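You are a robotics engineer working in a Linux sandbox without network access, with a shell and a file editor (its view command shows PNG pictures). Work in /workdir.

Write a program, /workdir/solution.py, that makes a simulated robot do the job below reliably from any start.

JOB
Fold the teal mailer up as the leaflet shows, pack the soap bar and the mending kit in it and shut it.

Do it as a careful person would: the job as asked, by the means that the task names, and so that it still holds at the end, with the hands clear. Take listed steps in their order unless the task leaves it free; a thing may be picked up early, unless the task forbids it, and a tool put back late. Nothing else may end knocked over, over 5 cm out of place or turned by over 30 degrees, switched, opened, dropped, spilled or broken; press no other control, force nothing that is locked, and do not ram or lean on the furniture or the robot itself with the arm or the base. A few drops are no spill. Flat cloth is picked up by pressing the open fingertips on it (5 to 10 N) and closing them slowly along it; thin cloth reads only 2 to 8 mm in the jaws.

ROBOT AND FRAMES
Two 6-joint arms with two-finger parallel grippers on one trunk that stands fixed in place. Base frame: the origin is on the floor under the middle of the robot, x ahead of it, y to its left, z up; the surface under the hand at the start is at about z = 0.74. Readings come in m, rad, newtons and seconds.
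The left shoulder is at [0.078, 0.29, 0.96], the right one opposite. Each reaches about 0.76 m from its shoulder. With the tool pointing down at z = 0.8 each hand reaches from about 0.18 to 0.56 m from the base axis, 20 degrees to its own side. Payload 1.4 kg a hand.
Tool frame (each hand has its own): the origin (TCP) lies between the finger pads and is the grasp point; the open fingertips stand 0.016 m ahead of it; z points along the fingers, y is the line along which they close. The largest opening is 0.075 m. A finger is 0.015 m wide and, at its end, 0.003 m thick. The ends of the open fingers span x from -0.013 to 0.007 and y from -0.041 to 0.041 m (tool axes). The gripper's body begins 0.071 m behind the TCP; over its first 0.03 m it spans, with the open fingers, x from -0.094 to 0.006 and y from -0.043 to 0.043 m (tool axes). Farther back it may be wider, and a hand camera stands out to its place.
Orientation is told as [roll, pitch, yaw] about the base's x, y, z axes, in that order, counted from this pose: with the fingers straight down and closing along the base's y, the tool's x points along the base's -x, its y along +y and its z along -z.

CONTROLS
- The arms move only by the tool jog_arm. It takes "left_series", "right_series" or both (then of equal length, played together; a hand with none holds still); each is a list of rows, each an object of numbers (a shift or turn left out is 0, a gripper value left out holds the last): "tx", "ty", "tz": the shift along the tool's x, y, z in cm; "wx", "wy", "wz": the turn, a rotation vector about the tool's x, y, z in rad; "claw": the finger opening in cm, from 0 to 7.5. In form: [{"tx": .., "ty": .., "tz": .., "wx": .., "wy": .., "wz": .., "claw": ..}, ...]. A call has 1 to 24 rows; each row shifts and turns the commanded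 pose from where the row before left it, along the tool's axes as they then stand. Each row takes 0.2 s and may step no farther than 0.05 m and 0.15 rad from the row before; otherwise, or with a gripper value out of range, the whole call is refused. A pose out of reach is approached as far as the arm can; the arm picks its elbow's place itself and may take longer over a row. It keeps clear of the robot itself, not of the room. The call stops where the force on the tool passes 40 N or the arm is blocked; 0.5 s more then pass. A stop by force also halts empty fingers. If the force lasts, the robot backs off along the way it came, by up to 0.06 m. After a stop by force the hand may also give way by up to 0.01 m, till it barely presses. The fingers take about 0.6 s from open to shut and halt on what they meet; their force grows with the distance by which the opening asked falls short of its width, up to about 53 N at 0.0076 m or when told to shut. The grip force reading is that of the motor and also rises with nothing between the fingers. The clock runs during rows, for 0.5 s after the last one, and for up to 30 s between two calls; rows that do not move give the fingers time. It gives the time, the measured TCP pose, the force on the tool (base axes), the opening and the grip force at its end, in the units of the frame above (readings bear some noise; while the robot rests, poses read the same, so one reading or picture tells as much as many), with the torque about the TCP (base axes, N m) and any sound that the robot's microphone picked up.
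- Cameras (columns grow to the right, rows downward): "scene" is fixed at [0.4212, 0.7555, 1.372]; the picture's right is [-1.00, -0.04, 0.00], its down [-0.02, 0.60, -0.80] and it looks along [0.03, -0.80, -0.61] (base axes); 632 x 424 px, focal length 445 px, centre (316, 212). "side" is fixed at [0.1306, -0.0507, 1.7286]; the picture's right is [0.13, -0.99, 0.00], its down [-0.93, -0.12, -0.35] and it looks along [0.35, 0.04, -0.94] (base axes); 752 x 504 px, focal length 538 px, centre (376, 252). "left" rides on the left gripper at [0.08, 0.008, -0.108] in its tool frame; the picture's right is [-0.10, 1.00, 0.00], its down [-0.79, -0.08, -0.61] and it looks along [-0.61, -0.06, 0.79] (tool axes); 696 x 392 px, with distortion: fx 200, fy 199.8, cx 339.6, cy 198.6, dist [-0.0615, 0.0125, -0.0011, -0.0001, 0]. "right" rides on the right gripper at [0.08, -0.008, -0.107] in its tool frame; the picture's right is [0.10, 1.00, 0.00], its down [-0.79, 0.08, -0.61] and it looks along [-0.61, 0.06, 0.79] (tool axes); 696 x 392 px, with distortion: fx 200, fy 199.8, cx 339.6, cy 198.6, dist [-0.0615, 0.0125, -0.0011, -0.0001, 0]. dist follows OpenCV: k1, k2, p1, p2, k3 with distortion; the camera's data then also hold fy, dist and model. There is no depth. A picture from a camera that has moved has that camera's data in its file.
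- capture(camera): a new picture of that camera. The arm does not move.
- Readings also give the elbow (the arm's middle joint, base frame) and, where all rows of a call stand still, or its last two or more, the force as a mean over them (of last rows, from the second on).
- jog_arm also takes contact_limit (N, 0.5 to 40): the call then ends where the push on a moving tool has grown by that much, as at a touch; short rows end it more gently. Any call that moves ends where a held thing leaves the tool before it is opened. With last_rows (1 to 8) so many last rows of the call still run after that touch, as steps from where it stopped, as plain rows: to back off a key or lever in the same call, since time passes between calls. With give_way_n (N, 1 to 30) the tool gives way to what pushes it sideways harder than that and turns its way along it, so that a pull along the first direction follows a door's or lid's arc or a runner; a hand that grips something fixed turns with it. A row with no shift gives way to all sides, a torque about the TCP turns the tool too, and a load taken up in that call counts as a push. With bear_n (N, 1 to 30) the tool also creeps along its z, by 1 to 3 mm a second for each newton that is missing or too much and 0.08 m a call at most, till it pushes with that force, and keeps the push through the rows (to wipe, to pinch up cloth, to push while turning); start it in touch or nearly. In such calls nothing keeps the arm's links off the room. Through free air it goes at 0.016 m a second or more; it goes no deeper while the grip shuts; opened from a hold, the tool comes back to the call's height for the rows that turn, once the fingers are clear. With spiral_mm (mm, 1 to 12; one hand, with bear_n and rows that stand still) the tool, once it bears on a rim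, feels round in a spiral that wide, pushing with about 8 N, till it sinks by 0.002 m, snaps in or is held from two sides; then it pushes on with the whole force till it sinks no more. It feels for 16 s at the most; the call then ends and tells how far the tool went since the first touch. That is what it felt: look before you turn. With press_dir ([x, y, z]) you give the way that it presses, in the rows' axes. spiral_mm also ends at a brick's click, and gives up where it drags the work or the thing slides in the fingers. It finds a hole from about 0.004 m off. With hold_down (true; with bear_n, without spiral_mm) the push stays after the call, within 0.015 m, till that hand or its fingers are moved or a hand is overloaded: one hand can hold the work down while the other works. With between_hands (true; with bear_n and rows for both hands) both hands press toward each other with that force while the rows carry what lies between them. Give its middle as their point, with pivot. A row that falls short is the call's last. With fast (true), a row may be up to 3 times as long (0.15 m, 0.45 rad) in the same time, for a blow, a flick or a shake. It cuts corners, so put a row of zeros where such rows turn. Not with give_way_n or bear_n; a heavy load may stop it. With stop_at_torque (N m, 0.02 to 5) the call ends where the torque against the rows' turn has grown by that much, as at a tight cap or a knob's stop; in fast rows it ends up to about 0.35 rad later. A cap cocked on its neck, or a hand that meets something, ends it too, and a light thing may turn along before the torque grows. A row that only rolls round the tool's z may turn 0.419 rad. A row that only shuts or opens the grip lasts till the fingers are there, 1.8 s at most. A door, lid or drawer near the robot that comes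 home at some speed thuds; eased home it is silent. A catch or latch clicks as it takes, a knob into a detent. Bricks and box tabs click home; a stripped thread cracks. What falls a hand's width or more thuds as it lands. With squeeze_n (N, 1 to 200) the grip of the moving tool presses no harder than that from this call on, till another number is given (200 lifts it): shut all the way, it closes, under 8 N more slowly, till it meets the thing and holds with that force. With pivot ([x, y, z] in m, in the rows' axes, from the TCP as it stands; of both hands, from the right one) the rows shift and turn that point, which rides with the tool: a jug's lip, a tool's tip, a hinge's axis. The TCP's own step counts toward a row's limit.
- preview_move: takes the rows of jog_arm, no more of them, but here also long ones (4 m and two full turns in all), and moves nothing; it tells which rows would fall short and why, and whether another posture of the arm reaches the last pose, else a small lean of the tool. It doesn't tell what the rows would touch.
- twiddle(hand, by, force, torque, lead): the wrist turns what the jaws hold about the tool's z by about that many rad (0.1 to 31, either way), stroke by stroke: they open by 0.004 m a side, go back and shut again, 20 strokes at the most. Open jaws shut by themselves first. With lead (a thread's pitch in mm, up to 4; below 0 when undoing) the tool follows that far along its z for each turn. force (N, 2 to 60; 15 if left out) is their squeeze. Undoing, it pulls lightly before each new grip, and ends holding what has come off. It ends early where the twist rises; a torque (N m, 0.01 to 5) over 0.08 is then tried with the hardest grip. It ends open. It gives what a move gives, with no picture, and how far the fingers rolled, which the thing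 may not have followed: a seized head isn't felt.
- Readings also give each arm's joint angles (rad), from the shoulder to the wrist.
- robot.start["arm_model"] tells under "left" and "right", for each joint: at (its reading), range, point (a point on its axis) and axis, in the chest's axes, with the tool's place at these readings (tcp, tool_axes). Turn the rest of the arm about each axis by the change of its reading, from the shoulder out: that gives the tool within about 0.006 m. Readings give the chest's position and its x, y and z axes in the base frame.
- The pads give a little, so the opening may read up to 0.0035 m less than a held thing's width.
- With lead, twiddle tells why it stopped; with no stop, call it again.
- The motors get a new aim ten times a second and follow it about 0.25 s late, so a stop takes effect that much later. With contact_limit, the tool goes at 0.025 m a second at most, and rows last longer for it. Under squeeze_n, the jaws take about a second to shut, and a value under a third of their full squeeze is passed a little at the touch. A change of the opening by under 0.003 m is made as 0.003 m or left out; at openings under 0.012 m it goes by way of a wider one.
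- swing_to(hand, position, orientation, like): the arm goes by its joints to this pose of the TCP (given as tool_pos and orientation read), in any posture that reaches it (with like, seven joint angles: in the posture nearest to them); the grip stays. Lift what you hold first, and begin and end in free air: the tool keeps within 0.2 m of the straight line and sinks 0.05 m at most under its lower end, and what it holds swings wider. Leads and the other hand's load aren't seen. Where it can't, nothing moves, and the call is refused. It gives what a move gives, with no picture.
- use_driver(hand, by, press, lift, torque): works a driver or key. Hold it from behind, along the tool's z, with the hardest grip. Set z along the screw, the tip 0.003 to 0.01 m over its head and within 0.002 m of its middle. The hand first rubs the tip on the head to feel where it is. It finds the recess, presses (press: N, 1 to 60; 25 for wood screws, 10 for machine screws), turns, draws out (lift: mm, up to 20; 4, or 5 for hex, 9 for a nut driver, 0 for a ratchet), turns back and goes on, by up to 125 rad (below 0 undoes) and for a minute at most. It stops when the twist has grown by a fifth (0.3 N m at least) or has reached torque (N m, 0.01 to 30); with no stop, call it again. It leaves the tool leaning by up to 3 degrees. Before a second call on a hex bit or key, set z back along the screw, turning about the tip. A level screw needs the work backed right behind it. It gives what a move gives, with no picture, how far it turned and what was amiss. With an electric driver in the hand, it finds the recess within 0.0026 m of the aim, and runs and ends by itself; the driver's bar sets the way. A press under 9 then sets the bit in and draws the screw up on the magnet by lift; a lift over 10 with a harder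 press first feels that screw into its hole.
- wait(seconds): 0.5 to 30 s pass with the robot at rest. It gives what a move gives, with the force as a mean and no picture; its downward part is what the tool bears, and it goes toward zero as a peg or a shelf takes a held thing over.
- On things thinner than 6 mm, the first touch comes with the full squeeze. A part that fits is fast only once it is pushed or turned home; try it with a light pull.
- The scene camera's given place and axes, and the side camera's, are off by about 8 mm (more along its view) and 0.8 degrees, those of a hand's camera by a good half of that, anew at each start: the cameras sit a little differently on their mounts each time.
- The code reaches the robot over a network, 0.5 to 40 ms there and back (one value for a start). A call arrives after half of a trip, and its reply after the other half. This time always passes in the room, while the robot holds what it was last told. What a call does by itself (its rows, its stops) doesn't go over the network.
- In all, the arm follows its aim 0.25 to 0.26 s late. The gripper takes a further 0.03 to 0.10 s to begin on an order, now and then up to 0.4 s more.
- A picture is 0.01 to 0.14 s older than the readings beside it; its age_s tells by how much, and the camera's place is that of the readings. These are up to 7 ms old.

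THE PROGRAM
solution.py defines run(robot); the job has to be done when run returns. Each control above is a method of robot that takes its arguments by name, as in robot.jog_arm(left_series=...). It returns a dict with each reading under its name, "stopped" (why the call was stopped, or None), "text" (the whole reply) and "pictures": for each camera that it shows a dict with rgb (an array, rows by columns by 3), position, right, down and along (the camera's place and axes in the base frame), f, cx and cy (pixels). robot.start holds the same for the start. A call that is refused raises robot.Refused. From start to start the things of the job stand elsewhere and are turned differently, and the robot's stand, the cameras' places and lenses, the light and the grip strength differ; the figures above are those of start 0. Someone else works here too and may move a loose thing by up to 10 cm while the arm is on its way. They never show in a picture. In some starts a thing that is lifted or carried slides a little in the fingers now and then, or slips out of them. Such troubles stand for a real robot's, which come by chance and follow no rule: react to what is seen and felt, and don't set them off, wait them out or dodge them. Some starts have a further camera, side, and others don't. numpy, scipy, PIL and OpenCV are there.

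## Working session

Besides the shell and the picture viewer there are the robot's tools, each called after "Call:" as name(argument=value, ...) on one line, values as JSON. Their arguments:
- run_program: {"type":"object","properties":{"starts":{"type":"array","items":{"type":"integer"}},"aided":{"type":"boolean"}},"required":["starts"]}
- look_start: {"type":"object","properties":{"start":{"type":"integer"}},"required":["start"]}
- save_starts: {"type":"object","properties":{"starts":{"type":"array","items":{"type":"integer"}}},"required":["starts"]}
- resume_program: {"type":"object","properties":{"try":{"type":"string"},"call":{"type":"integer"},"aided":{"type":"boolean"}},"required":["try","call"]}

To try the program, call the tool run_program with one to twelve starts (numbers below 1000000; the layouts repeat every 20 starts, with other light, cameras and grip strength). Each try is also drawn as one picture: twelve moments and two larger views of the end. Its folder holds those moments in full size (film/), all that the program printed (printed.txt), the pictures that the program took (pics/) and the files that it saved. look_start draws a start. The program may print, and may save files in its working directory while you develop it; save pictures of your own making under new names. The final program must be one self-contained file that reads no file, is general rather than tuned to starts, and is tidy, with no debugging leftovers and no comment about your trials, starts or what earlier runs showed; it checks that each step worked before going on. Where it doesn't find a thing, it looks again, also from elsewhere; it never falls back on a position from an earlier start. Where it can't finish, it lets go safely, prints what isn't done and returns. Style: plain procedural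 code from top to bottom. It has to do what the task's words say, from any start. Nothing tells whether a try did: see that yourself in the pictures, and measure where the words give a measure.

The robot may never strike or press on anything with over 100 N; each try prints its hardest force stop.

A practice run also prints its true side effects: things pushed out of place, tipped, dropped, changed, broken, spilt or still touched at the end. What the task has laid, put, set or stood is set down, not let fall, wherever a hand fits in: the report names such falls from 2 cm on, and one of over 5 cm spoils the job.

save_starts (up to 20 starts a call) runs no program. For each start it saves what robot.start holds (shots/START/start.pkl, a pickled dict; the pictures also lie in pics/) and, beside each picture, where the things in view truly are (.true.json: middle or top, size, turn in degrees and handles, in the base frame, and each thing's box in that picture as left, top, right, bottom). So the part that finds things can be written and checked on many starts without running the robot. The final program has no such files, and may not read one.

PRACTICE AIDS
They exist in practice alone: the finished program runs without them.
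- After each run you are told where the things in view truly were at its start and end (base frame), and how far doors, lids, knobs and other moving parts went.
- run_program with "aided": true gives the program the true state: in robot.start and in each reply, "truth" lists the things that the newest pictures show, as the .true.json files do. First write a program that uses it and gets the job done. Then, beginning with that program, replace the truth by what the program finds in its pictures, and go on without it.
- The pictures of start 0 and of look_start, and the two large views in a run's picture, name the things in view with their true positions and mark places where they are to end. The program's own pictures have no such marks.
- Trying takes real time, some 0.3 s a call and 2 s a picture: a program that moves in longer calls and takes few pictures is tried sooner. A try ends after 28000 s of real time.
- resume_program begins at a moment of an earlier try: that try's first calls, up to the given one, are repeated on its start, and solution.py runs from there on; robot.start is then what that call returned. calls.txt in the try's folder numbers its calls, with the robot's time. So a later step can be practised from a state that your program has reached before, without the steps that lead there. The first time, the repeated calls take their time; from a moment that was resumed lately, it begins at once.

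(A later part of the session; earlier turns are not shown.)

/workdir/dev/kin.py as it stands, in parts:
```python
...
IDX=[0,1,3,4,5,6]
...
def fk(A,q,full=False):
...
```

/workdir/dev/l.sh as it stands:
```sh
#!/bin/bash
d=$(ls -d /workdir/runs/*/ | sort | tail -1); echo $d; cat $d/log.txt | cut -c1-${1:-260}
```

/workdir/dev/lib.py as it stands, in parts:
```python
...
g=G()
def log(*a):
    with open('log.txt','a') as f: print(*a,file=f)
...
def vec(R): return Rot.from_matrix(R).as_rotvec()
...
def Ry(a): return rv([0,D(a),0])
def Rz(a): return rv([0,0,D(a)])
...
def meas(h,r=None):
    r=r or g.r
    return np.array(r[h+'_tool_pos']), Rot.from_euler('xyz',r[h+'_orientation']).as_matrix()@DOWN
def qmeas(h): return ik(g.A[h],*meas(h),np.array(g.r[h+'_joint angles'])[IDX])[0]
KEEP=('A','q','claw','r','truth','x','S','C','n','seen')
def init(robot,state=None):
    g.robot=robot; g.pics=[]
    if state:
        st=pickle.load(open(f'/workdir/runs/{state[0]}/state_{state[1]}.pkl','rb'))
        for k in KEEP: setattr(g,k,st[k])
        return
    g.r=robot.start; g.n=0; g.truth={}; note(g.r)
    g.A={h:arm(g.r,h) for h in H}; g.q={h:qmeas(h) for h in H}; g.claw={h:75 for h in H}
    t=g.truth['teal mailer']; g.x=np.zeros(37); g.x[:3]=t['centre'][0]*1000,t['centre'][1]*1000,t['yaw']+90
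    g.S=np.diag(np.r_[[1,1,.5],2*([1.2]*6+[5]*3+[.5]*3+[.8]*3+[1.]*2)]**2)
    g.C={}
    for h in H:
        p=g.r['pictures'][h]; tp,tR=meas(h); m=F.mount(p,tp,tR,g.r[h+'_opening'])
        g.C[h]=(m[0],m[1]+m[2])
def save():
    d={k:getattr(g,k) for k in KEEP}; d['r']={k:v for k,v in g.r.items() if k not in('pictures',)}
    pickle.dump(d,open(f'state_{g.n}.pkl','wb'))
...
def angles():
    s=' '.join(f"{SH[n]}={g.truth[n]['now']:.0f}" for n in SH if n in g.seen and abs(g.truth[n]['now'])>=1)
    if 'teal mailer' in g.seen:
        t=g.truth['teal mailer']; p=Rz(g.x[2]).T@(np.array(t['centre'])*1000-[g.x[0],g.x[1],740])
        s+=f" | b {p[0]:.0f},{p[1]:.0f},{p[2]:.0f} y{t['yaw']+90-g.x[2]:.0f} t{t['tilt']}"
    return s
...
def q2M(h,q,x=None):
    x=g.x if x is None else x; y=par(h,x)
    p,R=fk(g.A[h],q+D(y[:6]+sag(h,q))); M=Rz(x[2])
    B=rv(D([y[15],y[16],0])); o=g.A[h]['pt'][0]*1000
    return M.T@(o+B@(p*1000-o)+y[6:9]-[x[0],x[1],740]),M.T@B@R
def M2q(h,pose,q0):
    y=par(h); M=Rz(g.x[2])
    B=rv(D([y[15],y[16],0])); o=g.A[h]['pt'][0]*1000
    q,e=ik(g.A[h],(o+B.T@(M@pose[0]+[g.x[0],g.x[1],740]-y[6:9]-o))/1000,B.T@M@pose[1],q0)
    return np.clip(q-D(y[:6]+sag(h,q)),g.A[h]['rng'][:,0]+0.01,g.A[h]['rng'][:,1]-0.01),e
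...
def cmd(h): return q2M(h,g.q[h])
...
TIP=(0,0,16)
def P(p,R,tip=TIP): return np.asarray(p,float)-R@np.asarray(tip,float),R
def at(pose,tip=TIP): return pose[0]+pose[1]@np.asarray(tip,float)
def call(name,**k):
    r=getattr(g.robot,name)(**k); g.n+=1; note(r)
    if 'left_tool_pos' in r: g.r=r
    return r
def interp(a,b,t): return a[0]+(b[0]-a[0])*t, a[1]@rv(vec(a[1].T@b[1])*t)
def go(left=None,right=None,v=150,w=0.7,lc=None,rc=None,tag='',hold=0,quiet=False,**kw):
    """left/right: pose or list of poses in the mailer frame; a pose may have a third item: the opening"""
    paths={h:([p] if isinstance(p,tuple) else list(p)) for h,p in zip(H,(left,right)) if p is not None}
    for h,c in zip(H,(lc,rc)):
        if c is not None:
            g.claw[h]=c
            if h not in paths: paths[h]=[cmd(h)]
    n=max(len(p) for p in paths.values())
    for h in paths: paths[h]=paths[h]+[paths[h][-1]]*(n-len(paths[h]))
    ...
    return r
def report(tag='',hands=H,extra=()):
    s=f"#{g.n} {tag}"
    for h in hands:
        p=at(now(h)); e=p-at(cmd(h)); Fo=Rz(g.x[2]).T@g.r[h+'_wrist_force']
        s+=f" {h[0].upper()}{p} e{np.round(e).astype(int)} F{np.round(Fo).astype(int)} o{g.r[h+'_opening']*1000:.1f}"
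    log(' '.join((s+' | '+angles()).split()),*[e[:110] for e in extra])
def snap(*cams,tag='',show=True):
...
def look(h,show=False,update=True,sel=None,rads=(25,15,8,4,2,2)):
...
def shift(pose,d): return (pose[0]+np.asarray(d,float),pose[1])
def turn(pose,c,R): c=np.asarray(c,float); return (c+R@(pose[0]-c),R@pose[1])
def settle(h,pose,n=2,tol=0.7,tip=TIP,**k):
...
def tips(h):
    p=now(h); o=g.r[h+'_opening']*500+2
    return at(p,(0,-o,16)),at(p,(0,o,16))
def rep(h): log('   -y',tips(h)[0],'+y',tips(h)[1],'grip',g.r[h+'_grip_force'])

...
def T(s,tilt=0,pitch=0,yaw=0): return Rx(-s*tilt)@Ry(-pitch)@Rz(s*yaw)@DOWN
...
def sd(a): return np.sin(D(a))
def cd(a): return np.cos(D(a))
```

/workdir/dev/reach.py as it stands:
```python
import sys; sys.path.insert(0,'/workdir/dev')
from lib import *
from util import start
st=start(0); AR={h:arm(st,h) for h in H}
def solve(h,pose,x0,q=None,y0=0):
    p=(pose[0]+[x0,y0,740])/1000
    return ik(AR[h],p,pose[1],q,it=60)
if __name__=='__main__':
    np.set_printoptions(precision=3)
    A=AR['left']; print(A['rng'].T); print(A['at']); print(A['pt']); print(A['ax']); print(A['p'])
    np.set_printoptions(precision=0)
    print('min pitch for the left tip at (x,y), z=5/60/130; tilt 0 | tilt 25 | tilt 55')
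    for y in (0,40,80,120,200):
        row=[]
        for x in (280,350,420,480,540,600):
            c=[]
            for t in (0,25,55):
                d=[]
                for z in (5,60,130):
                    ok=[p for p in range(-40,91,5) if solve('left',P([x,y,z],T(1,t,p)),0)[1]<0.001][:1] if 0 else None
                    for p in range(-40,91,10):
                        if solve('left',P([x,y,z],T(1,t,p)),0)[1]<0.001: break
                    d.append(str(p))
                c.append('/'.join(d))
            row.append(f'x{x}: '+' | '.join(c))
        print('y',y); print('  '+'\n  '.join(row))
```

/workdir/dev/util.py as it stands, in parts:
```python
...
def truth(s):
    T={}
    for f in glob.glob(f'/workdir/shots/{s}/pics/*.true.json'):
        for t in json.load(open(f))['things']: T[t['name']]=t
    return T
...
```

Call:
resume_program(try="017_start0", call=16, aided=true)

```text
start 0: the program ran to its end; ended at 41 s after 17 calls; force stops 0; side effects: mailer is still touched; picture: runs/020_start0/film.png
truly, at the start (base frame, m): teal mailer middle [0.369, -0.019, 0.741], turned -100.0 degrees; soap bar middle [0.449, 0.33, 0.749], turned 41.0 degrees; teal mailer inside top [0.373, -0.02, 0.743], turned -100.0 degrees; mending kit middle [0.491, -0.334, 0.749], turned -180.0 degrees; teal mailer right outer wall middle [0.347, -0.137, 0.741], turned to -0.0 degrees (shut 90.0, open 0.0); teal mailer right front ear middle [0.266, -0.111, 0.741], turned to -0.0 degrees (shut 90.0, open 0.0); teal mailer right wall top middle [0.341, -0.171, 0.741], turned to 0.0 degrees (shut 90.0, open 0.0); teal mailer right inner wall middle [0.335, -0.205, 0.741], turned to 0.0 degrees (shut 90.0, open 0.0); teal mailer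 left front ear middle [0.306, 0.103, 0.741], turned to -0.0 degrees (shut 90.0, open 0.0); teal mailer right back ear middle [0.432, -0.141, 0.741], turned to 0.0 degrees (shut 90.0, open 0.0); teal mailer front wall middle [0.285, -0.004, 0.741], turned to 0.0 degrees (shut 90.0, open 0.0); teal mailer left wall top middle [0.397, 0.133, 0.741], turned to 0.0 degrees (shut 90.0, open 0.0); teal mailer left outer wall middle [0.391, 0.099, 0.741], turned to -0.0 degrees (shut 90.0, open 0.0); teal mailer left inner wall middle [0.403, 0.167, 0.741], turned to 0.0 degrees (shut 90.0, open 0.0); teal mailer back wall middle [0.453, -0.035, 0.741], turned to -0.0 degrees (shut 90.0, open 0.0); teal mailer right lid wing middle [0.518, -0.148, 0.741], turned to 0.0 degrees (shut 90.0, open 0.0)
truly, at the end (base frame, m): teal mailer middle [0.378, -0.02, 0.741], turned -101.0 degrees; soap bar middle [0.449, 0.33, 0.749], turned 41.0 degrees; teal mailer inside top [0.382, -0.021, 0.743], turned -101.0 degrees; mending kit middle [0.491, -0.334, 0.749], turned -180.0 degrees; teal mailer back wall middle [0.462, -0.037, 0.741], turned to 0.0 degrees (shut 90.0, open 0.0); teal mailer front wall middle [0.294, -0.004, 0.742], turned to 0.1 degrees (shut 90.0, open 0.0); teal mailer right outer wall middle [0.354, -0.138, 0.741], turned to 0.0 degrees (shut 90.0, open 0.0); teal mailer left back ear middle [0.481, 0.07, 0.742], turned to 0.0 degrees (shut 90.0, open 0.0); teal mailer right back ear middle [0.439, -0.143, 0.742], turned to 0.1 degrees (shut 90.0, open 0.0); teal mailer left lid wing middle [0.564, 0.045, 0.742], turned to 0.4 degrees (shut 90.0, open 0.0); teal mailer right front ear middle [0.274, -0.111, 0.742], turned to 0.0 degrees (shut 90.0, open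 0.0); teal mailer right wall top middle [0.348, -0.172, 0.742], turned to 0.0 degrees (shut 90.0, open 0.0); teal mailer left outer wall middle [0.401, 0.097, 0.742], turned to 0.1 degrees (shut 90.0, open 0.0); teal mailer left wall top middle [0.408, 0.131, 0.742], turned to 0.0 degrees (shut 90.0, open 0.0); teal mailer lid middle [0.544, -0.053, 0.742], turned to -0.0 degrees (shut 90.0, open 0.0); teal mailer left front ear middle [0.316, 0.103, 0.742], turned to 0.0 degrees (shut 90.0, open 0.0)
truly, parts that move: teal mailer right outer wall turns from 90 (shut) to 0 (open) degrees: -0 at the start, -0 to -0 on the way, 0 at the end; teal mailer right front ear turns from 90 (shut) to 0 (open) degrees: -0 at the start, -0 to -0 on the way, 0 at the end; teal mailer right wall top turns from 90 (shut) to 0 (open) degrees: 0 at the start, 0 to 0 on the way, 0 at the end; teal mailer right inner wall turns from 90 (shut) to 0 (open) degrees: 0 at the start, 0 to 0 on the way, 0 at the end; teal mailer left front ear turns from 90 (shut) to 0 (open) degrees: -0 at the start, -0 to -0 on the way, 0 at the end; teal mailer right back ear turns from 90 (shut) to 0 (open) degrees: 0 at the start, 0 to 0.1 on the way, 0.1 at the end; teal mailer front wall turns from 90 (shut) to 0 (open) degrees: 0 at the start, 0 to 0.1 on the way, 0.1 at the end; teal mailer left wall top turns from 90 (shut) to 0 (open) degrees: 0 at the start, 0 to 0 on the way, 0 at the end
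```

```bash
cd /workdir; dev/l.sh
```

```text
/workdir/runs/020_start0/
#17 L[179.6 103.9 34.9] e[-1 2 -7] F[10 -2 -1] o75.0 R[177.7 -24.8 27.3] e[ 0 -5 -8] F[ 1 0 -1] o0.0 | | b -0,-0,1 y1 t0
#18 L[185.1 101.4 9.4] e[ 4 0 15] F[-2 2 2] o75.0 R[191.3 -13.6 4.7] e[13 6 30] F[-3 -2 7] o0.0 | | b 7,4,1 y1 t0
#19 L[177.4 68. 40.7] e[ -3 5 -14] F[ 2 0 -3] o75.0 | | b 8,5,2 y2 t0
   -y [177.5  28.8  45.6] +y [177.2 107.2  35.9] grip 0.0
#20 snap left   | b 8,5,2 y2 t0
#21 L[178.5 107.3 18.7] e[-2 -1 -8] F[ 5 -2 0] o75.0 | | b 8,5,2 y2 t0
#22 L[176.5 159.7 38.9] e[1 0 4] F[2 0 0] o23.9 | | b 8,5,2 y2 t0
#23 L[179.2 137.1 27.5] e[ 4 2 10] F[0 1 1] o23.9 | | b 8,5,2 y2 t0
#24 snap left   | b 8,5,2 y2 t0
#25 L[182. 98.6 25.5] e[4 2 9] F[2 2 0] o23.9 | | b 8,5,2 y2 t0
#26 L[181.7 98.6 24.7] e[4 2 9] F[-2 0 1] o0.0 | | b 8,5,2 y2 t0
#28 snap left scene   | b 8,5,2 y2 t0
#29 R[ 26.3 -19.5 26. ] e[ 1 1 -4] F[1 0 0] o75.0 | | b 7,-1,2 y-0 t0
#30 R[ 28.4 -16.8 4.9] e[ 3 3 30] F[-5 -5 18] o75.0 | | b 9,-0,1 y-0 t0
#31 L[165.7 98.9 52. ] e[ 0 2 -6] F[ 5 0 -3] o0.0 | | b 9,1,1 y-0 t0
#32 L[139.6 99.2 84.6] e[ 0 2 -8] F[ 1 0 -1] o0.0 | | b 9,1,1 y-0 t0
#33 L[114.4 99. 105.9] e[ 1 2 -6] F[ 3 0 -4] o0.0 | | b 9,1,1 y-0 t0
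UNREACHABLE 0.10350436500645532
```

View /workdir/v/m0.png

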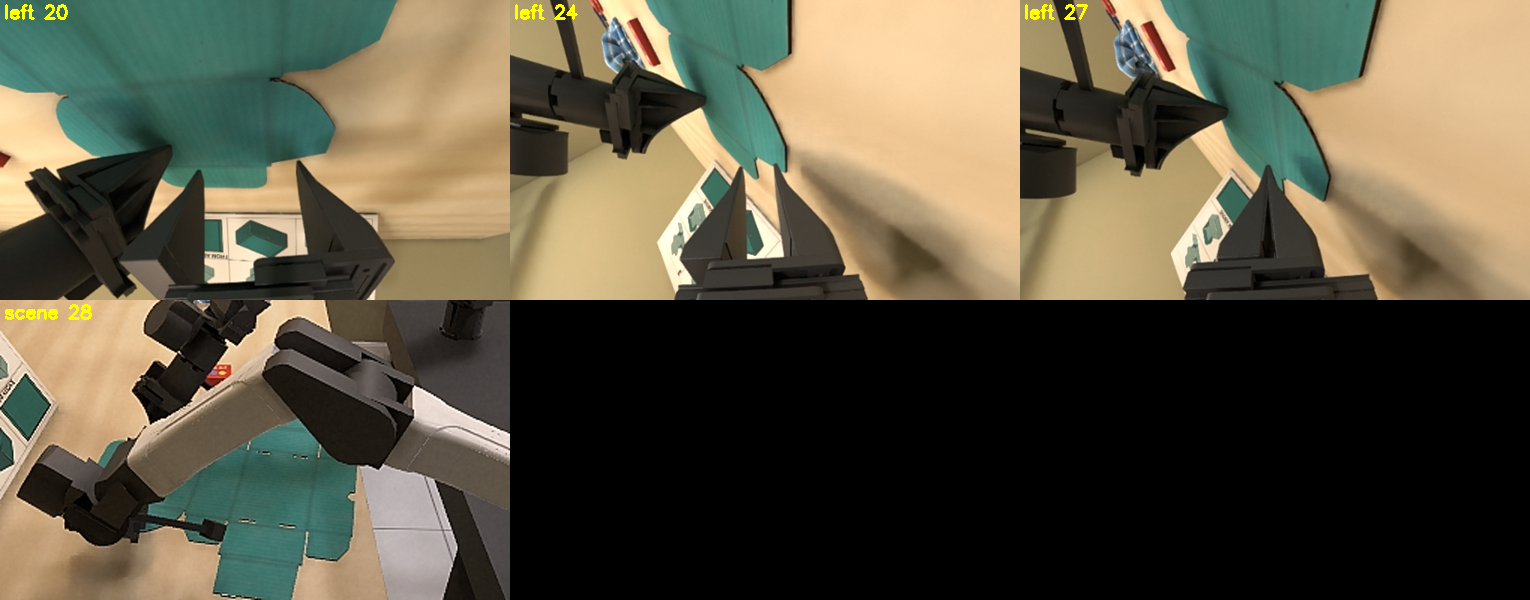

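```bash
cd /workdir; cat > dev/fric.py <<'E'
import sys,glob,re; sys.path.insert(0,'/workdir/dev')
from lib import *
np.set_printoptions(precision=2)
rows=[]
for run in ('008','012','013','017','018','019','020'):
    fs=sorted(glob.glob(f'/workdir/runs/{run}_start0/state_*.pkl'),key=lambda f:int(re.findall(r'state_(\d+)',f)[0]))
    prev=None
    for f in fs:
        st=pickle.load(open(f,'rb'))
        for k in KEEP: setattr(g,k,st[k])
        if prev:
            for h in H:
                d=g.q[h]-prev[h]
                if abs(d).max()>1e-3 and h=='left':
                    qm=qmeas(h); qr=np.array(g.r[h+'_joint angles'])[IDX]
                    print(run,g.n,'dq',np.degrees(d).round(0),'err',np.degrees(qm-g.q[h]),'rd',np.degrees(qr-qm).round(1),'F',g.r[h+'_wrist_force'])
        prev=dict(g.q)
E
python dev/fric.py | sed 's/  */ /g'
```

```text
008 4 dq [ -1. 13. -21. 3. -30. -90.] err [ 0.18 -0.87 0.84 -0.51 0.66 0.08] rd [-0.1 0. 0.1 -0. 0.1 0.1] F [-3.9, 1.6, -0.5]
008 7 dq [ -5. -5. 15. -9. -10. 65.] err [ 0.18 1.26 -0.92 0.62 0.59 -0.46] rd [ 0. -0.1 0.2 -0.1 0. 0. ] F [2.9, -0.7, -0.4]
008 10 dq [ 1. 2. -10. 11. 30. 50.] err [-0.21 -0.85 0.89 -0.46 -0.25 -0.35] rd [ 0. -0.1 0.1 -0.1 0. 0. ] F [-3.6, 1.7, -0.7]
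008 13 dq [ -6. -3. -1. 5. -0. -56.] err [ 0.19 0.95 -0.11 -0.32 -0.05 0.24] rd [ 0. -0. 0.1 -0.1 0. -0. ] F [0.9, -0.7, -1.1]
012 16 dq [ 0. 3. 2. -5. 0. 0.] err [ 0.22 -0.59 -0.58 0.36 0.43 0.25] rd [-0. -0. -0.1 0.1 0. 0. ] F [0.0, 0.0, 1.1]
012 19 dq [ 0. 3. 1. -4. 0. 0.] err [ 0.24 -1.27 -0.63 1.09 0.43 0.27] rd [-0. -0. 0.1 -0.1 0. 0. ] F [1.5, -0.1, 5.7]
012 20 dq [ 3. 0. -1. -0. 0. 3.] err [-0.88 -1.6 0.05 1.03 1.97 -1.01] rd [-0.1 0. 0.1 -0. -0.1 0. ] F [-2.8, 3.1, 3.7]
012 23 dq [-0. -3. -1. 3. -0. -0.] err [-0.57 0.88 0.53 -0.19 1.68 -0.82] rd [-0. -0.1 0.2 -0. 0. 0.1] F [-1.3, 1.6, -0.6]
012 24 dq [ 1. -2. -1. 3. 0. 1.] err [-0.89 0.9 0.84 0.04 1.73 -0.91] rd [ 0. -0. 0.1 -0.1 0.1 0. ] F [-0.7, 3.3, -1.6]
012 27 dq [ 2. -2. -2. 4. 0. 2.] err [-1.3 0.91 0.49 0.87 2.88 -1.25] rd [-0.1 -0. 0.1 -0. -0. -0.1] F [0.4, 5.0, -0.8]
012 30 dq [ 5. 1. -3. 1. 0. 5.] err [-1.74 -0.2 0.22 2.91 4.75 -1.47] rd [-0. 0. 0.1 0. -0.1 -0.1] F [0.7, 5.3, 2.8]
013 35 dq [ 1. -0. 0. -2. -12. 1.] err [-0.29 -0.14 -0.54 0.58 0.5 -0.35] rd [ 0. -0.1 0.1 -0. -0.1 -0. ] F [0.6, 0.5, 0.9]
013 36 dq [ 3. 0. -1. -0. 0. 3.] err [-0.34 -0.32 0.22 0.42 0.27 -0.39] rd [ 0. -0.1 0.1 -0.1 -0. 0.1] F [-1.2, 1.2, -0.3]
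013 37 dq [ 2. 0. -1. -0. 0. 2.] err [-0.36 -0.59 0.33 0.39 0.18 -0.29] rd [-0. -0. 0. -0. -0.1 -0.1] F [0.5, 0.9, -0.3]
013 38 dq [ 2. 0. -1. 0. 0. 2.] err [-0.24 -0.68 0.52 0.12 -0.07 -0.25] rd [-0.1 -0. 0.1 0. -0. -0. ] F [-4.0, 2.5, 0.7]
013 39 dq [ 2. 0. -1. 1. 0. 2.] err [-0.21 -0.66 0.56 -0.12 -0.25 -0.33] rd [-0. -0.1 0.2 -0.1 -0. 0. ] F [-2.5, 2.0, -0.6]
013 42 dq [-13. -1. 5. 1. -1. -14.] err [ 0.41 0.02 -0.26 -0.24 0.7 0.54] rd [-0.1 -0.1 0. 0. 0. 0. ] F [1.0, -0.3, -0.1]
017 14 dq [ 0. 0. 6. -6. 0. 0.] err [-0.16 -0.75 -0.35 0.44 0.52 0.12] rd [0. 0. 0. 0. 0. 0.1] F [-3.6, 2.0, 1.1]
017 17 dq [ 0. 2. 1. -3. -0. 0.] err [-0.2 -1.81 1. -0.51 0.55 -0.03] rd [ 0. 0.2 -0.4 0.2 -0.1 0. ] F [0.4, 0.4, 3.2]
018 18 dq [ 1. -6. 18. -19. 2. 1.] err [-0.41 0.38 -3.83 3.82 0.36 -0.23] rd [-0.1 -0.1 0.2 -0.1 -0. -0.1] F [2.6, -1.0, 7.5]
018 19 dq [ 4. -2. -9. 11. 2. 3.] err [-1.63 2.85 -1.5 1.68 2.21 -1.24] rd [-0. -0. 0.2 -0. -0. -0.1] F [0.5, 3.6, -2.7]
018 22 dq [-4. -1. 9. -7. -2. -4.] err [ 0.11 2.39 -2.85 1.35 0.59 0.25] rd [-0. -0.1 0.2 -0.2 -0. -0. ] F [5.6, -3.2, -0.4]
018 23 dq [-2. -4. -1. 5. -1. -2.] err [ 0.09 2.21 -1.58 0.26 0.75 0.14] rd [-0. -0.1 0.1 -0.1 -0.1 -0. ] F [-2.1, 0.8, -1.6]
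019 23 dq [ -6. 1. -1. 0. -19. 1.] err [-0.85 1.19 -0.68 1.05 3.26 -1.08] rd [ 0. -0. 0. 0. 0. -0.] F [-7.9, 5.6, -1.2]
019 24 dq [ -5. 8. -11. 7. -18. -1.] err [-0.98 0.18 -0.7 0.28 3.54 -0.52] rd [-0. 0.1 -0.1 0.1 0. -0.1] F [-6.7, 4.3, 0.7]
019 25 dq [ -4. 10. -14. 6. -17. -1.] err [ 0.1 2.29 -5.26 2.85 1.07 0.07] rd [-0.1 0. -0.1 0. -0. -0. ] F [-5.3, -0.2, 2.0]
019 26 dq [ -2. 8. -11. 3. -10. 1.] err [-0.03 0.81 -1.97 0.22 0.21 0.21] rd [-0. -1.4 2.8 -1.5 -0. 0. ] F [1.7, 0.2, 0.8]
020 18 dq [ 0. 5. 2. -7. 0. 0.] err [-0.18 -1.35 -0.59 1.03 -0.15 -0.18] rd [ 0. 0. 0.1 -0. -0. 0. ] F [-1.3, 1.8, 2.0]
020 19 dq [ 4. -2. -10. 12. 2. 3.] err [-0.18 1.05 0.74 -0.52 0.49 -0.36] rd [ 0. -0.1 0.3 -0.1 0. 0. ] F [1.8, -0.3, -2.7]
020 21 dq [-5. -1. 9. -8. -2. -4.] err [ 0.24 1.16 -0.73 0.51 0.4 0.28] rd [-0. -0.1 0.1 -0. 0. 0. ] F [4.3, -3.0, -0.2]
020 22 dq [-20. 13. -11. 4. -53. -1.] err [ 0.19 -0.56 -0.24 0.55 0.75 -0.11] rd [ 0.1 -0. 0.1 -0.1 0.1 -0. ] F [2.2, 0.0, -0.5]
020 23 dq [ 3. 0. 4. -7. 1. 4.] err [-0.23 -0.66 -0.74 0.61 -0.26 -0.22] rd [-0. -0. 0.1 -0.2 -0. -0.1] F [0.5, 0.8, 0.7]
020 25 dq [ 4. -0. 2. -6. 2. 6.] err [-0.29 -0.51 -0.75 0.42 -0.73 -0.38] rd [-0. -0. 0. 0.2 -0.1 -0.1] F [1.8, 1.2, 0.3]
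020 31 dq [ 0. -16. 31. -35. 0. 0.] err [-0.28 1.07 -0.71 0.13 -0.49 -0.12] rd [-0. -0.1 0.2 -0. -0. 0. ] F [5.3, -0.5, -2.8]
020 32 dq [ 0. -8. 22. -34. 0. -0.] err [-0.29 1.14 -0.58 0.44 -0.22 0.16] rd [-0. -0. 0.1 -0.1 -0. -0.1] F [1.0, -0.1, -1.2]
020 33 dq [ 0. -1. 12. -27. 0. -0.] err [-0.29 0.74 -0.7 0.99 -0.26 0.13] rd [-0.1 -0. 0.1 -0.1 -0. 0. ] F [2.7, -0.1, -3.5]
```

```bash
cd /workdir; cat > dev/fric2.py <<'E'
import sys,glob,re; sys.path.insert(0,'/workdir/dev')
from lib import *
np.set_printoptions(precision=2)
E_=[];T_=[]
for run in ('008','009','012','013','017','020'):
    for f in glob.glob(f'/workdir/runs/{run}_start0/state_*.pkl'):
        st=pickle.load(open(f,'rb'))
        for k in KEEP: setattr(g,k,st[k])
        for h in H:
            qm=qmeas(h); J=fk(g.A[h],qm,True)[2]
            T_.append(J.T@np.r_[g.r[h+'_wrist_force'],g.r[h+'_ft_torque']]); E_.append(qm-g.q[h])
E_=np.array(E_);T_=np.array(T_)
for i in range(6):
    c=np.polyfit(E_[:,i],T_[:,i],1); print(i,c,np.std(np.polyval(c,E_[:,i])-T_[:,i]),np.std(T_[:,i]))
E
python dev/fric2.py
```

```text
0 [52.92 -0.05] 0.28022933854166737 0.48515393798263606
1 [46.39 -0.14] 0.7403129686024112 1.3607621856627992
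2 [56.51  0.01] 0.5593332197552946 0.768340001901715
3 [14.01  0.04] 0.5299123642235682 0.5991569424988679
4 [11.08 -0.04] 0.17265725389964431 0.2610235611437293
5 [9.99 0.01] 0.06324413949967488 0.11713765197624879
```

```bash
cd /workdir; cat > dev/fric2.py <<'E'
import sys,glob,re; sys.path.insert(0,'/workdir/dev')
from lib import *
np.set_printoptions(precision=2)
for run,n,h in (('008',12,'left'),('008',12,'right'),('008',18,'right'),('008',21,'right'),('009',23,'right'),('009',27,'right'),('012',19,'right'),('012',20,'right'),('012',27,'left'),('012',30,'left'),('012',30,'right'),('020',18,'right'),('020',19,'right'),('020',30,'right'),('020',33,'right')):
    st=pickle.load(open(f'/workdir/runs/{run}_start0/state_{n}.pkl','rb'))
    for k in KEEP: setattr(g,k,st[k])
    qm=qmeas(h); J=fk(g.A[h],qm,True)[2]; t=J.T@np.r_[g.r[h+'_wrist_force'],g.r[h+'_ft_torque']]; e=qm-g.q[h]
    print(run,n,h[0],'e',np.degrees(e),'t',t,'k',(t/e).round(0))
E
python dev/fric2.py | sed 's/  */ /g'
```

```text
008 12 l e [-0.21 -0.85 0.89 -0.46 -0.25 -0.35] t [-0.06 0.69 1.41 0.91 0.12 -0.16] k [ 17. -46. 90. -114. -28. 26.]
008 12 r e [ 0.02 -0.6 0.69 -0.24 -0.13 -0.27] t [ 0.12 0.59 1.21 0.64 0.01 -0.15] k [ 346. -56. 100. -156. -4. 32.]
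008 18 r e [ 0.02 -1.85 -1.17 2.44 0.38 0.29] t [ 0.1 -2.76 -1.31 0.31 0.11 0.01] k [256. 86. 64. 7. 17. 2.]
008 21 r e [ 0.41 -1.94 -0.5 1.41 1.64 0.83] t [ 0.39 -1.55 0.21 0.89 0.1 0.21] k [ 56. 46. -24. 36. 3. 15.]
009 23 r e [ 0.53 -3.27 -0.79 3.21 1.6 0.95] t [ 0.82 -3.42 -0.32 1.34 0.2 0.22] k [89. 60. 23. 24. 7. 13.]
009 27 r e [ 0.87 -3.27 -0.73 2.89 1.76 1.35] t [ 0.59 -3.58 -0.74 1.19 0.2 0.22] k [39. 63. 57. 24. 6. 9.]
012 19 r e [ 0.11 -1.44 -0.79 1.8 0.56 0.3 ] t [ 0.26 -2. -0.91 0.35 -0.14 0.08] k [139. 79. 66. 11. -14. 15.]
012 20 r e [-1.26 -1.61 -0.02 2.83 3.57 -1.65] t [-1.08 -0.99 0.62 1.09 0.75 -0.33] k [ 49. 35. -2036. 22. 12. 11.]
012 27 l e [-1.3 0.91 0.49 0.87 2.88 -1.25] t [-1.71 0.47 0.6 0.26 0.83 -0.24] k [75. 29. 70. 17. 16. 11.]
012 30 l e [-1.74 -0.2 0.22 2.91 4.75 -1.47] t [-1.88 -0.82 -0.01 0.47 0.98 -0.21] k [ 62. 232. -4. 9. 12. 8.]
012 30 r e [-0.9 -1.35 0.9 4.22 3.55 -1. ] t [-0.44 -0.47 1.07 1.28 0.46 -0.18] k [28. 20. 68. 17. 7. 10.]
020 18 r e [-0.21 -3.16 0.01 -0.57 -0.14 -0.03] t [ 0.15 -2.64 -0.55 0.03 -0.29 0.01] k [ -42. 48. -2313. -3. 121. -23.]
020 19 r e [-0.19 -3.13 0.09 -0.9 -0.24 -0.06] t [ 0.42 -2.51 0.04 0.34 -0.45 0.05] k [-125. 46. 24. -22. 110. -51.]
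020 30 r e [ 0.23 -4.46 -0.67 4.2 0.86 -0.11] t [ 0.14 -5.65 -1.46 0.59 0.4 -0.14] k [ 35. 73. 124. 8. 26. 77.]
020 33 r e [ 0.26 -4.44 -0.65 4.09 0.96 -0.11] t [ 0.22 -5.53 -1.06 0.78 0.33 -0.17] k [48. 71. 93. 11. 20. 88.]
```

```bash
cd /workdir; cat > dev/r1.py <<'E'
from reach import *
np.set_printoptions(precision=0)
for x0 in (300,360,420):
  for t,p in ((55,18),(55,5),(45,10),(40,0)):
    a=P([178,97,16],T(1,t,p)); q=None; s=''
    for b in range(0,111,10):
        q,e=solve('left',turn(a,[54,0,1.5],Ry(-b)),x0,q)
        s+=' ok' if e<0.001 else ' --'
        if b in(0,60,80): s+=str(np.degrees(q))
    print(x0,t,p,s)
print(np.degrees(AR['left']['rng'].T))
E
cd dev; python r1.py | sed 's/  */ /g'
```

```text
300 55 18 ok[ 7. 50. 110. -16. 43. 33.] ok ok ok ok -- --[ 12. 42. 160. -88. 50. 24.] -- --[ 14. 58. 175. -88. 52. 18.] -- -- --
300 55 5 ok[ 7. 57. 89. 16. 37. 18.] ok ok ok ok ok ok[ 11. 25. 153. -71. 46. 13.] -- --[ 14. 36. 172. -88. 50. 8.] -- -- --
300 45 10 ok[ 9. 50. 96. 11. 49. 22.] ok ok ok ok ok ok[ 17. 26. 159. -82. 62. 15.] -- --[ 22. 44. 175. -88. 68. 8.] -- -- --
300 40 0 ok[11. 58. 77. 36. 51. 14.] ok ok ok ok ok ok[ 19. 12. 154. -52. 67. 10.] ok --[ 27. 26. 173. -88. 76. 5.] -- -- --
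360 55 18 ok[ 6. 58. 90. -4. 42. 32.] ok ok ok ok ok --[ 9. 44. 143. -88. 48. 24.] -- --[ 11. 49. 171. -88. 49. 19.] -- -- --
360 55 5 ok[ 6. 69. 63. 31. 37. 17.] ok ok ok ok ok ok[ 9. 31. 139. -62. 44. 12.] ok --[ 11. 38. 155. -88. 46. 7.] -- -- --
360 45 10 ok[ 8. 61. 73. 24. 48. 21.] ok ok ok ok ok ok[ 14. 30. 145. -72. 59. 14.] -- --[ 17. 41. 164. -88. 63. 9.] -- -- --
360 40 0 ok[ 9. 75. 43. 54. 51. 12.] ok ok ok ok ok ok[ 16. 21. 140. -46. 64. 9.] ok --[ 20. 27. 159. -88. 70. 4.] -- -- --
420 55 18 ok[ 5. 69. 65. 10. 42. 31.] ok ok ok ok ok ok[ 8. 48. 128. -85. 47. 24.] -- --[ 9. 54. 146. -88. 47. 20.] -- -- --
420 55 5 --[ 5. 98. 2. 63. 36. 16.] -- -- -- -- -- --[ 7. 118. 2. 88. 41. 10.] -- --[ 7. 118. 2. 88. 43. 7.] -- -- --
420 45 10 ok[ 7. 80. 34. 45. 48. 19.] ok ok ok ok ok ok[ 11. 36. 131. -63. 57. 14.] ok --[ 14. 44. 146. -88. 59. 9.] -- -- --
420 40 0 --[ 8. 84. 25. 64. 51. 11.] -- -- -- -- -- --[ 13. 118. 2. 88. 61. 7.] -- --[ 16. 118. 2. 88. 66. 4.] -- -- --
[[-148. -88. 2. -88. 2. -118.]
 [ 173. 118. 175. 88. 178. 118.]]
```

```bash
cd /workdir; python - <<'E'
s=open('dev/lib.py').read()
a=s.index('def go(left'); b=s.index('def report(')
new='''KP=np.array([75,72,75,10,10,10.]); DEAD=D([0.22,0.85,0.7,0.47,0.42,0.27])
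def W(p,R,o=None,F=(0,0,0),tip=TIP):
    """waypoint: TCP place, axes, opening, wrench about the TCP"""
    r=R@np.asarray(tip,float); F=np.asarray(F,float)
    return (np.asarray(p,float)-r,R,o,np.r_[F,np.cross(r,F)/1000])
def full(w,h): return (w[0],w[1],w[2] if len(w)>2 and w[2] is not None else None,w[3] if len(w)>3 else np.zeros(6))
def des(h): return q2M(h,g.qd[h])+(g.claw[h],g.F[h])
def jcmd(h,q,Fw,b):
    J=fk(g.A[h],q,True)[2]; M=Rz(g.x[2])
    return np.clip(q+J.T@np.r_[M@Fw[:3],M@Fw[3:]]/KP+b,g.A[h]['rng'][:,0]+0.005,g.A[h]['rng'][:,1]-0.005)
def go(left=None,right=None,v=150,w=0.7,lc=None,rc=None,tag='',hold=0,quiet=False,**kw):
    paths={h:([p] if isinstance(p,tuple) else list(p)) for h,p in zip(H,(left,right)) if p is not None}
    for h,c in zip(H,(lc,rc)):
        if c is not None:
            g.claw[h]=c
            if h not in paths: paths[h]=[des(h)]
    n=max(len(p) for p in paths.values())
    for h in paths: paths[h]=[full(x,h) for x in paths[h]+[paths[h][-1]]*(n-len(paths[h]))]
    seq={h:[] for h in paths}; cur={h:des(h) for h in paths}
    for i in range(n):
        k=1
        for h in paths:
            a,b=cur[h],paths[h][i]; q1,e=M2q(h,b,g.qd[h])
            k=max(k,np.linalg.norm(b[0]-a[0])/min(v*0.2,34),np.linalg.norm(vec(a[1].T@b[1]))/min(w*0.2,0.11),np.linalg.norm(b[3][:3]-a[3][:3])/3,abs(q1-g.qd[h]).max()/(w*0.2))
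        k=int(np.ceil(k-1e-6))
        for h in paths:
            a,b=cur[h],paths[h][i]; c0=g.claw[h]; c1=c0 if b[2] is None else b[2]
            for j in range(k):
                t=(j+1)/k; q,e=M2q(h,interp(a,b,t),g.qd[h])
                if e>0.004: log('UNREACHABLE',h,i,e,np.degrees(q)); raise SystemExit
                g.b[h]=np.clip(g.b[h]+6*(q-g.qd[h]),-DEAD,DEAD); g.qd[h]=q; g.F[h]=a[3]+(b[3]-a[3])*t
                seq[h].append((jcmd(h,q,g.F[h],g.b[h]),c0+(c1-c0)*t))
            cur[h]=b; g.claw[h]=c1
    for h in seq: seq[h]+=[seq[h][-1]]*hold
    return play(seq,tag,quiet,**kw)
def play(seq,tag='',quiet=False,**kw):
    N=len(next(iter(seq.values())))
    for s in range(0,N,24):
        args={}; old=dict(g.q)
        for h in seq:
            rows=[]; a=fk(g.A[h],g.q[h])
            for qq,c in seq[h][s:s+24]:
                b=fk(g.A[h],qq); t=a[1].T@(b[0]-a[0])*100; w_=vec(a[1].T@b[1])
                row=dict(tx=t[0],ty=t[1],tz=t[2],wx=w_[0],wy=w_[1],wz=w_[2],claw=c/10)
                rows.append({k:float(x) for k,x in row.items()}); a=b; g.q[h]=qq
            args[h+'_series']=rows
        r=call('jog_arm',**args,**kw)
        extra=[l for l in r['text'].split('\\n') if not l.startswith(('time','left_','right_','chest','left joints','right joints','stops so'))]
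        if (not quiet and s+24>=N) or extra: report(tag,list(seq),extra)
        save()
        if r['stopped'] or any('short' in l or 'reach' in l for l in extra): log(r['text'][-600:]); raise SystemExit
    return r
def felt(h):
    """force that the tool puts on the world, from the joints' give"""
    q=qmeas(h); J=fk(g.A[h],q,True)[2][:3]; J=J+np.cross(fk(g.A[h],q,True)[2][3:].T,meas(h)[1]@[0,0,0.016]).T
    w=1/(DEAD*KP); return Rz(g.x[2]).T@np.linalg.lstsq((J*w).T,(g.q[h]-g.b[h]-q)*KP*w,rcond=None)[0]
'''
s=s[:a]+new+s[b:]
s=s.replace("e=p-at(cmd(h)); Fo=Rz(g.x[2]).T@g.r[h+'_wrist_force']","e=p-at(des(h)); Fo=felt(h)")
s=s.replace("KEEP=('A','q','claw','r','truth','x','S','C','n','seen')","KEEP=('A','q','claw','r','truth','x','S','C','n','seen','qd','b','F')")
s=s.replace("        for k in KEEP: setattr(g,k,st[k])\n","        for k in st: setattr(g,k,st[k])\n        if 'qd' not in st: g.qd={h:qmeas(h) for h in H}; g.b={h:g.q[h]-g.qd[h] for h in H}; g.F={h:np.zeros(6) for h in H}\n")
s=s.replace("g.claw={h:75 for h in H}\n","g.claw={h:75 for h in H}\n    g.qd=dict(g.q); g.b={h:np.zeros(6) for h in H}; g.F={h:np.zeros(6) for h in H}\n")
s=s.replace("def turn(pose,c,R): c=np.asarray(c,float); return (c+R@(pose[0]-c),R@pose[1])","def turn(pose,c,R): c=np.asarray(c,float); return (c+R@(pose[0]-c),R@pose[1])+tuple(pose[2:3])")
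open('dev/lib.py','w').write(s)
E
cat > solution.py <<'E'
import sys; sys.path.insert(0,'/workdir/dev')
from lib import *
def run(robot):
    init(robot,('008_start0',12))
    def pose(v,z,F=(0,0,0),t=6,u=178,o=75,p=22): return W([u,v,z],T(1,t,p),o,F,(5,o/2,16))
    Rh=T(-1,25,22)
    go(left=pose(141,30),right=W([178,-10,30],Rh,0))
    go(left=pose(141,12),right=[W([178,-10,3],Rh),W([178,-10,3],Rh,0,(0,0,-10))],v=40,w=0.3)
    look('left',True)
    go(left=[pose(139,0),pose(139,0,(0,0,-4))],v=40,w=0.3); rep('left')
    go(left=[pose(131,0,(0,-6,-2))],v=40,w=0.3); rep('left')
    arc=lambda a,f:pose(77+54*cd(a),54*sd(a),(0,-f,0.7))
    for a,f in ((15,4.5),(30,3),(48,1.5)):
        go(left=arc(a,f),v=50); rep('left')
    snap('left')
    go(left=[arc(25,0),pose(145,20)],v=25)
    snap('left')
E
```

```text
(no output)
```

Call:
resume_program(try="008_start0", call=12, aided=true)

```text
start 0: the program ran to its end; ended at 25 s after 11 calls; force stops 0; side effects: mailer lid is still touched; picture: runs/021_start0/film.png
truly, at the start (base frame, m): teal mailer middle [0.369, -0.019, 0.741], turned -100.0 degrees; soap bar middle [0.449, 0.33, 0.749], turned 41.0 degrees; teal mailer inside top [0.373, -0.02, 0.743], turned -100.0 degrees; mending kit middle [0.491, -0.334, 0.749], turned -180.0 degrees; teal mailer right outer wall middle [0.347, -0.137, 0.741], turned to -0.0 degrees (shut 90.0, open 0.0); teal mailer right front ear middle [0.266, -0.111, 0.741], turned to -0.0 degrees (shut 90.0, open 0.0); teal mailer right wall top middle [0.341, -0.171, 0.741], turned to 0.0 degrees (shut 90.0, open 0.0); teal mailer right inner wall middle [0.335, -0.205, 0.741], turned to 0.0 degrees (shut 90.0, open 0.0); teal mailer left front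 ear middle [0.306, 0.103, 0.741], turned to -0.0 degrees (shut 90.0, open 0.0); teal mailer right back ear middle [0.432, -0.141, 0.741], turned to 0.0 degrees (shut 90.0, open 0.0); teal mailer front wall middle [0.285, -0.004, 0.741], turned to 0.0 degrees (shut 90.0, open 0.0); teal mailer left wall top middle [0.397, 0.133, 0.741], turned to 0.0 degrees (shut 90.0, open 0.0); teal mailer left outer wall middle [0.391, 0.099, 0.741], turned to -0.0 degrees (shut 90.0, open 0.0); teal mailer left inner wall middle [0.403, 0.167, 0.741], turned to 0.0 degrees (shut 90.0, open 0.0); teal mailer back wall middle [0.453, -0.035, 0.741], turned to -0.0 degrees (shut 90.0, open 0.0); teal mailer right lid wing middle [0.518, -0.148, 0.741], turned to 0.0 degrees (shut 90.0, open 0.0)
truly, at the end (base frame, m): teal mailer middle [0.369, -0.019, 0.742], turned -100.0 degrees; soap bar middle [0.449, 0.33, 0.749], turned 41.0 degrees; teal mailer inside top [0.373, -0.02, 0.743], turned -100.0 degrees; mending kit middle [0.491, -0.334, 0.749], turned -180.0 degrees; teal mailer lid middle [0.536, -0.05, 0.741], turned to 0.0 degrees (shut 90.0, open 0.0); teal mailer left lid wing middle [0.554, 0.049, 0.741], turned to 0.0 degrees (shut 90.0, open 0.0); teal mailer tuck flap middle [0.614, -0.064, 0.741], turned to 0.1 degrees (shut 90.0, open 0.0); teal mailer right lid wing middle [0.518, -0.148, 0.741], turned to 0.1 degrees (shut 90.0, open 0.0); teal mailer back wall middle [0.453, -0.035, 0.741], turned to -0.0 degrees (shut 90.0, open 0.0); teal mailer left back ear middle [0.471, 0.073, 0.742], turned to 0.0 degrees (shut 90.0, open 0.0); teal mailer right back ear middle [0.432, -0.141, 0.742], turned to 0.0 degrees (shut 90.0, open 0.0); teal mailer left outer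 wall middle [0.391, 0.099, 0.742], turned to -0.0 degrees (shut 90.0, open 0.0); teal mailer left wall top middle [0.397, 0.133, 0.742], turned to -0.0 degrees (shut 90.0, open 0.0); teal mailer left inner wall middle [0.403, 0.167, 0.742], turned to -0.0 degrees (shut 90.0, open 0.0); teal mailer right outer wall middle [0.347, -0.137, 0.742], turned to 0.0 degrees (shut 90.0, open 0.0); teal mailer right wall top middle [0.341, -0.171, 0.742], turned to -0.0 degrees (shut 90.0, open 0.0)
truly, parts that move: teal mailer right outer wall turns from 90 (shut) to 0 (open) degrees: -0 at the start, -0 to -0 on the way, 0 at the end; teal mailer right front ear turns from 90 (shut) to 0 (open) degrees: -0 at the start, -0 to -0 on the way, -0 at the end; teal mailer right wall top turns from 90 (shut) to 0 (open) degrees: 0 at the start, 0 to 0 on the way, -0 at the end; teal mailer right inner wall turns from 90 (shut) to 0 (open) degrees: 0 at the start, 0 to 0 on the way, 0 at the end; teal mailer left front ear turns from 90 (shut) to 0 (open) degrees: -0 at the start, -0 to -0 on the way, -0 at the end; teal mailer right back ear turns from 90 (shut) to 0 (open) degrees: 0 at the start, 0 to 0 on the way, 0 at the end; teal mailer front wall turns from 90 (shut) to 0 (open) degrees: 0 at the start, 0 to 0 on the way, 0 at the end; teal mailer left wall top turns from 90 (shut) to 0 (open) degrees: 0 at the start, 0 to 0 on the way, -0 at the end
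```

```bash
cd /workdir; dev/l.sh
```

```text
/workdir/runs/021_start0/
#13 L[182.1 104.9 37.3] e[-1 1 2] F[0 0 0] o75.0 R[177.7 -11. 30.8] e[ 0 -1 1] F[0 0 1] o0.0 | | b -0,-0,1 y1 t0
#14 L[181.3 103.2 16.7] e[-1 -1 -1] F[0 0 1] o75.0 R[175. -12.3 1.8] e[-3 -2 -1] F[ 0 0 -9] o0.0 | | b -0,-0,2 y1 t0
#15 snap left   | b -0,-0,2 y1 t0
#15 look left n=123 m=0.31 err [ 0.4  2.6 -1.4  0.3 -0.2  0. ]
#16 L[180.1 103. 7.4] e[-3 1 2] F[ 1 -1 -4] o75.0 | | b -0,-0,2 y1 t0
   -y [180.2  63.7  11.4] +y [180.1 142.3   3.4] grip 0.0
#17 L[179.9 87.3 10. ] e[-3 -7 4] F[ 1 -6 -3] o75.0 | | b -0,-0,2 y1 t0
   -y [179.7  48.1  15.1] +y [180.  126.5   5. ] grip 0.3
#18 L[181. 88.3 14.2] e[-2 -4 -6] F[ 0 -4 1] o75.0 | Lw=3 | b -0,-0,2 y1 t0
   -y [180.9  49.1  19.1] +y [181.  127.5   9.3] grip 0.1
#19 L[181.2 66.8 36.8] e[ -1 -20 4] F[ 0 -1 1] o75.0 | | b -0,-0,2 y1 t0
   -y [179.9  27.7  42.3] +y [182.6 105.9  31.2] grip 0.0
#20 L[186.8 63.9 55.6] e[ 4 -12 10] F[ 0 0 -1] o75.0 | | b -0,-0,2 y1 t0
   -y [186.   24.8  61. ] +y [187.6 103.1  50.1] grip 0.2
#21 snap left   | b -0,-0,2 y1 t0
#22 L[181.8 109. 22.9] e[-1 1 -3] F[0 0 1] o75.0 | | b -0,-0,2 y1 t0
#23 snap left   | b -0,-0,2 y1 t0
```

```bash
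cd /workdir; cat > solution.py <<'E'
import sys; sys.path.insert(0,'/workdir/dev')
from lib import *
def run(robot):
    init(robot,('021_start0',15))
    for t,N,dn in ((5,3,4),(5,9,6),(15,3,4),(15,6,4),(15,9,6),(28,3,3),(28,6,3),(28,9,4),(40,6,2)):
        def pose(v,z,F=(0,0,0),u=178,o=75,p=22): return W([u,v,z],T(1,t,p),o,F,(5,o/2,16))
        go(left=pose(137,14),quiet=True,w=0.4)
        go(left=[pose(136,0),pose(136,0,(0,0,-dn))],v=40,w=0.3,quiet=True); z0=tips('left')[1]
        go(left=[pose(129,0,(0,-max(N,dn*1.3),-dn*0.7)),pose(129,0,(0,-N,-dn*0.5))],v=40,w=0.3,quiet=True); z1=tips('left')[1]
        go(left=pose(128,11,(0,-N,0.7)),v=50,quiet=True); s=[]
        for i in range(3):
            s.append((round(float(tips('left')[1][2]),1),g.truth['left lid wing']['now']))
            if s[-1][1]<1.5: break
            call('wait',seconds=1)
        log(t,N,z0,z1,s,angles())
        if g.truth['left lid wing']['now']>20: break
        go(left=[pose(131,6),pose(140,14)],quiet=True,v=60)
E
```

```text
(no output)
```

Call:
resume_program(try="021_start0", call=15, aided=true)

```text
start 0: the program ran to its end; ended at 114 s after 72 calls; force stops 0; side effects: mailer lid is still touched; picture: runs/022_start0/film.png
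truly, at the start (base frame, m): teal mailer middle [0.369, -0.019, 0.741], turned -100.0 degrees; soap bar middle [0.449, 0.33, 0.749], turned 41.0 degrees; teal mailer inside top [0.373, -0.02, 0.743], turned -100.0 degrees; mending kit middle [0.491, -0.334, 0.749], turned -180.0 degrees; teal mailer right outer wall middle [0.347, -0.137, 0.741], turned to -0.0 degrees (shut 90.0, open 0.0); teal mailer right front ear middle [0.266, -0.111, 0.741], turned to -0.0 degrees (shut 90.0, open 0.0); teal mailer right wall top middle [0.341, -0.171, 0.741], turned to 0.0 degrees (shut 90.0, open 0.0); teal mailer right inner wall middle [0.335, -0.205, 0.741], turned to 0.0 degrees (shut 90.0, open 0.0); teal mailer left front ear middle [0.306, 0.103, 0.741], turned to -0.0 degrees (shut 90.0, open 0.0); teal mailer right back ear middle [0.432, -0.141, 0.741], turned to 0.0 degrees (shut 90.0, open 0.0); teal mailer front wall middle [0.285, -0.004, 0.741], turned to 0.0 degrees (shut 90.0, open 0.0); teal mailer left wall top middle [0.397, 0.133, 0.741], turned to 0.0 degrees (shut 90.0, open 0.0); teal mailer left outer wall middle [0.391, 0.099, 0.741], turned to -0.0 degrees (shut 90.0, open 0.0); teal mailer left inner wall middle [0.403, 0.167, 0.741], turned to 0.0 degrees (shut 90.0, open 0.0); teal mailer back wall middle [0.453, -0.035, 0.741], turned to -0.0 degrees (shut 90.0, open 0.0); teal mailer right lid wing middle [0.518, -0.148, 0.741], turned to 0.0 degrees (shut 90.0, open 0.0)
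truly, at the end (base frame, m): teal mailer middle [0.369, -0.02, 0.742], turned -101.0 degrees; soap bar middle [0.449, 0.33, 0.749], turned 41.0 degrees; teal mailer inside top [0.373, -0.02, 0.743], turned -101.0 degrees; mending kit middle [0.491, -0.334, 0.749], turned -180.0 degrees; teal mailer lid middle [0.536, -0.051, 0.741], turned to 0.0 degrees (shut 90.0, open 0.0); teal mailer left lid wing middle [0.555, 0.048, 0.742], turned to 1.2 degrees (shut 90.0, open 0.0); teal mailer tuck flap middle [0.615, -0.066, 0.741], turned to 0.1 degrees (shut 90.0, open 0.0); teal mailer right lid wing middle [0.518, -0.149, 0.742], turned to 0.1 degrees (shut 90.0, open 0.0); teal mailer back wall middle [0.454, -0.035, 0.741], turned to -0.0 degrees (shut 90.0, open 0.0); teal mailer left back ear middle [0.472, 0.072, 0.742], turned to 0.1 degrees (shut 90.0, open 0.0); teal mailer right back ear middle [0.432, -0.142, 0.742], turned to 0.1 degrees (shut 90.0, open 0.0); teal mailer left outer wall middle [0.391, 0.098, 0.742], turned to -0.0 degrees (shut 90.0, open 0.0); teal mailer left wall top middle [0.398, 0.133, 0.741], turned to 0.0 degrees (shut 90.0, open 0.0); teal mailer left inner wall middle [0.404, 0.166, 0.741], turned to 0.0 degrees (shut 90.0, open 0.0); teal mailer right outer wall middle [0.347, -0.138, 0.741], turned to 0.0 degrees (shut 90.0, open 0.0); teal mailer right wall top middle [0.341, -0.172, 0.742], turned to -0.0 degrees (shut 90.0, open 0.0)
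truly, parts that move: teal mailer right outer wall turns from 90 (shut) to 0 (open) degrees: -0 at the start, -0 to -0 on the way, 0 at the end; teal mailer right front ear turns from 90 (shut) to 0 (open) degrees: -0 at the start, -0 to -0 on the way, -0 at the end; teal mailer right wall top turns from 90 (shut) to 0 (open) degrees: 0 at the start, 0 to 0 on the way, -0 at the end; teal mailer right inner wall turns from 90 (shut) to 0 (open) degrees: 0 at the start, 0 to 0 on the way, 0 at the end; teal mailer left front ear turns from 90 (shut) to 0 (open) degrees: -0 at the start, -0 to -0 on the way, -0 at the end; teal mailer right back ear turns from 90 (shut) to 0 (open) degrees: 0 at the start, 0 to 0.1 on the way, 0.1 at the end; teal mailer front wall turns from 90 (shut) to 0 (open) degrees: 0 at the start, 0 to 0 on the way, 0 at the end; teal mailer left wall top turns from 90 (shut) to 0 (open) degrees: 0 at the start, 0 to 0 on the way, 0 at the end
```

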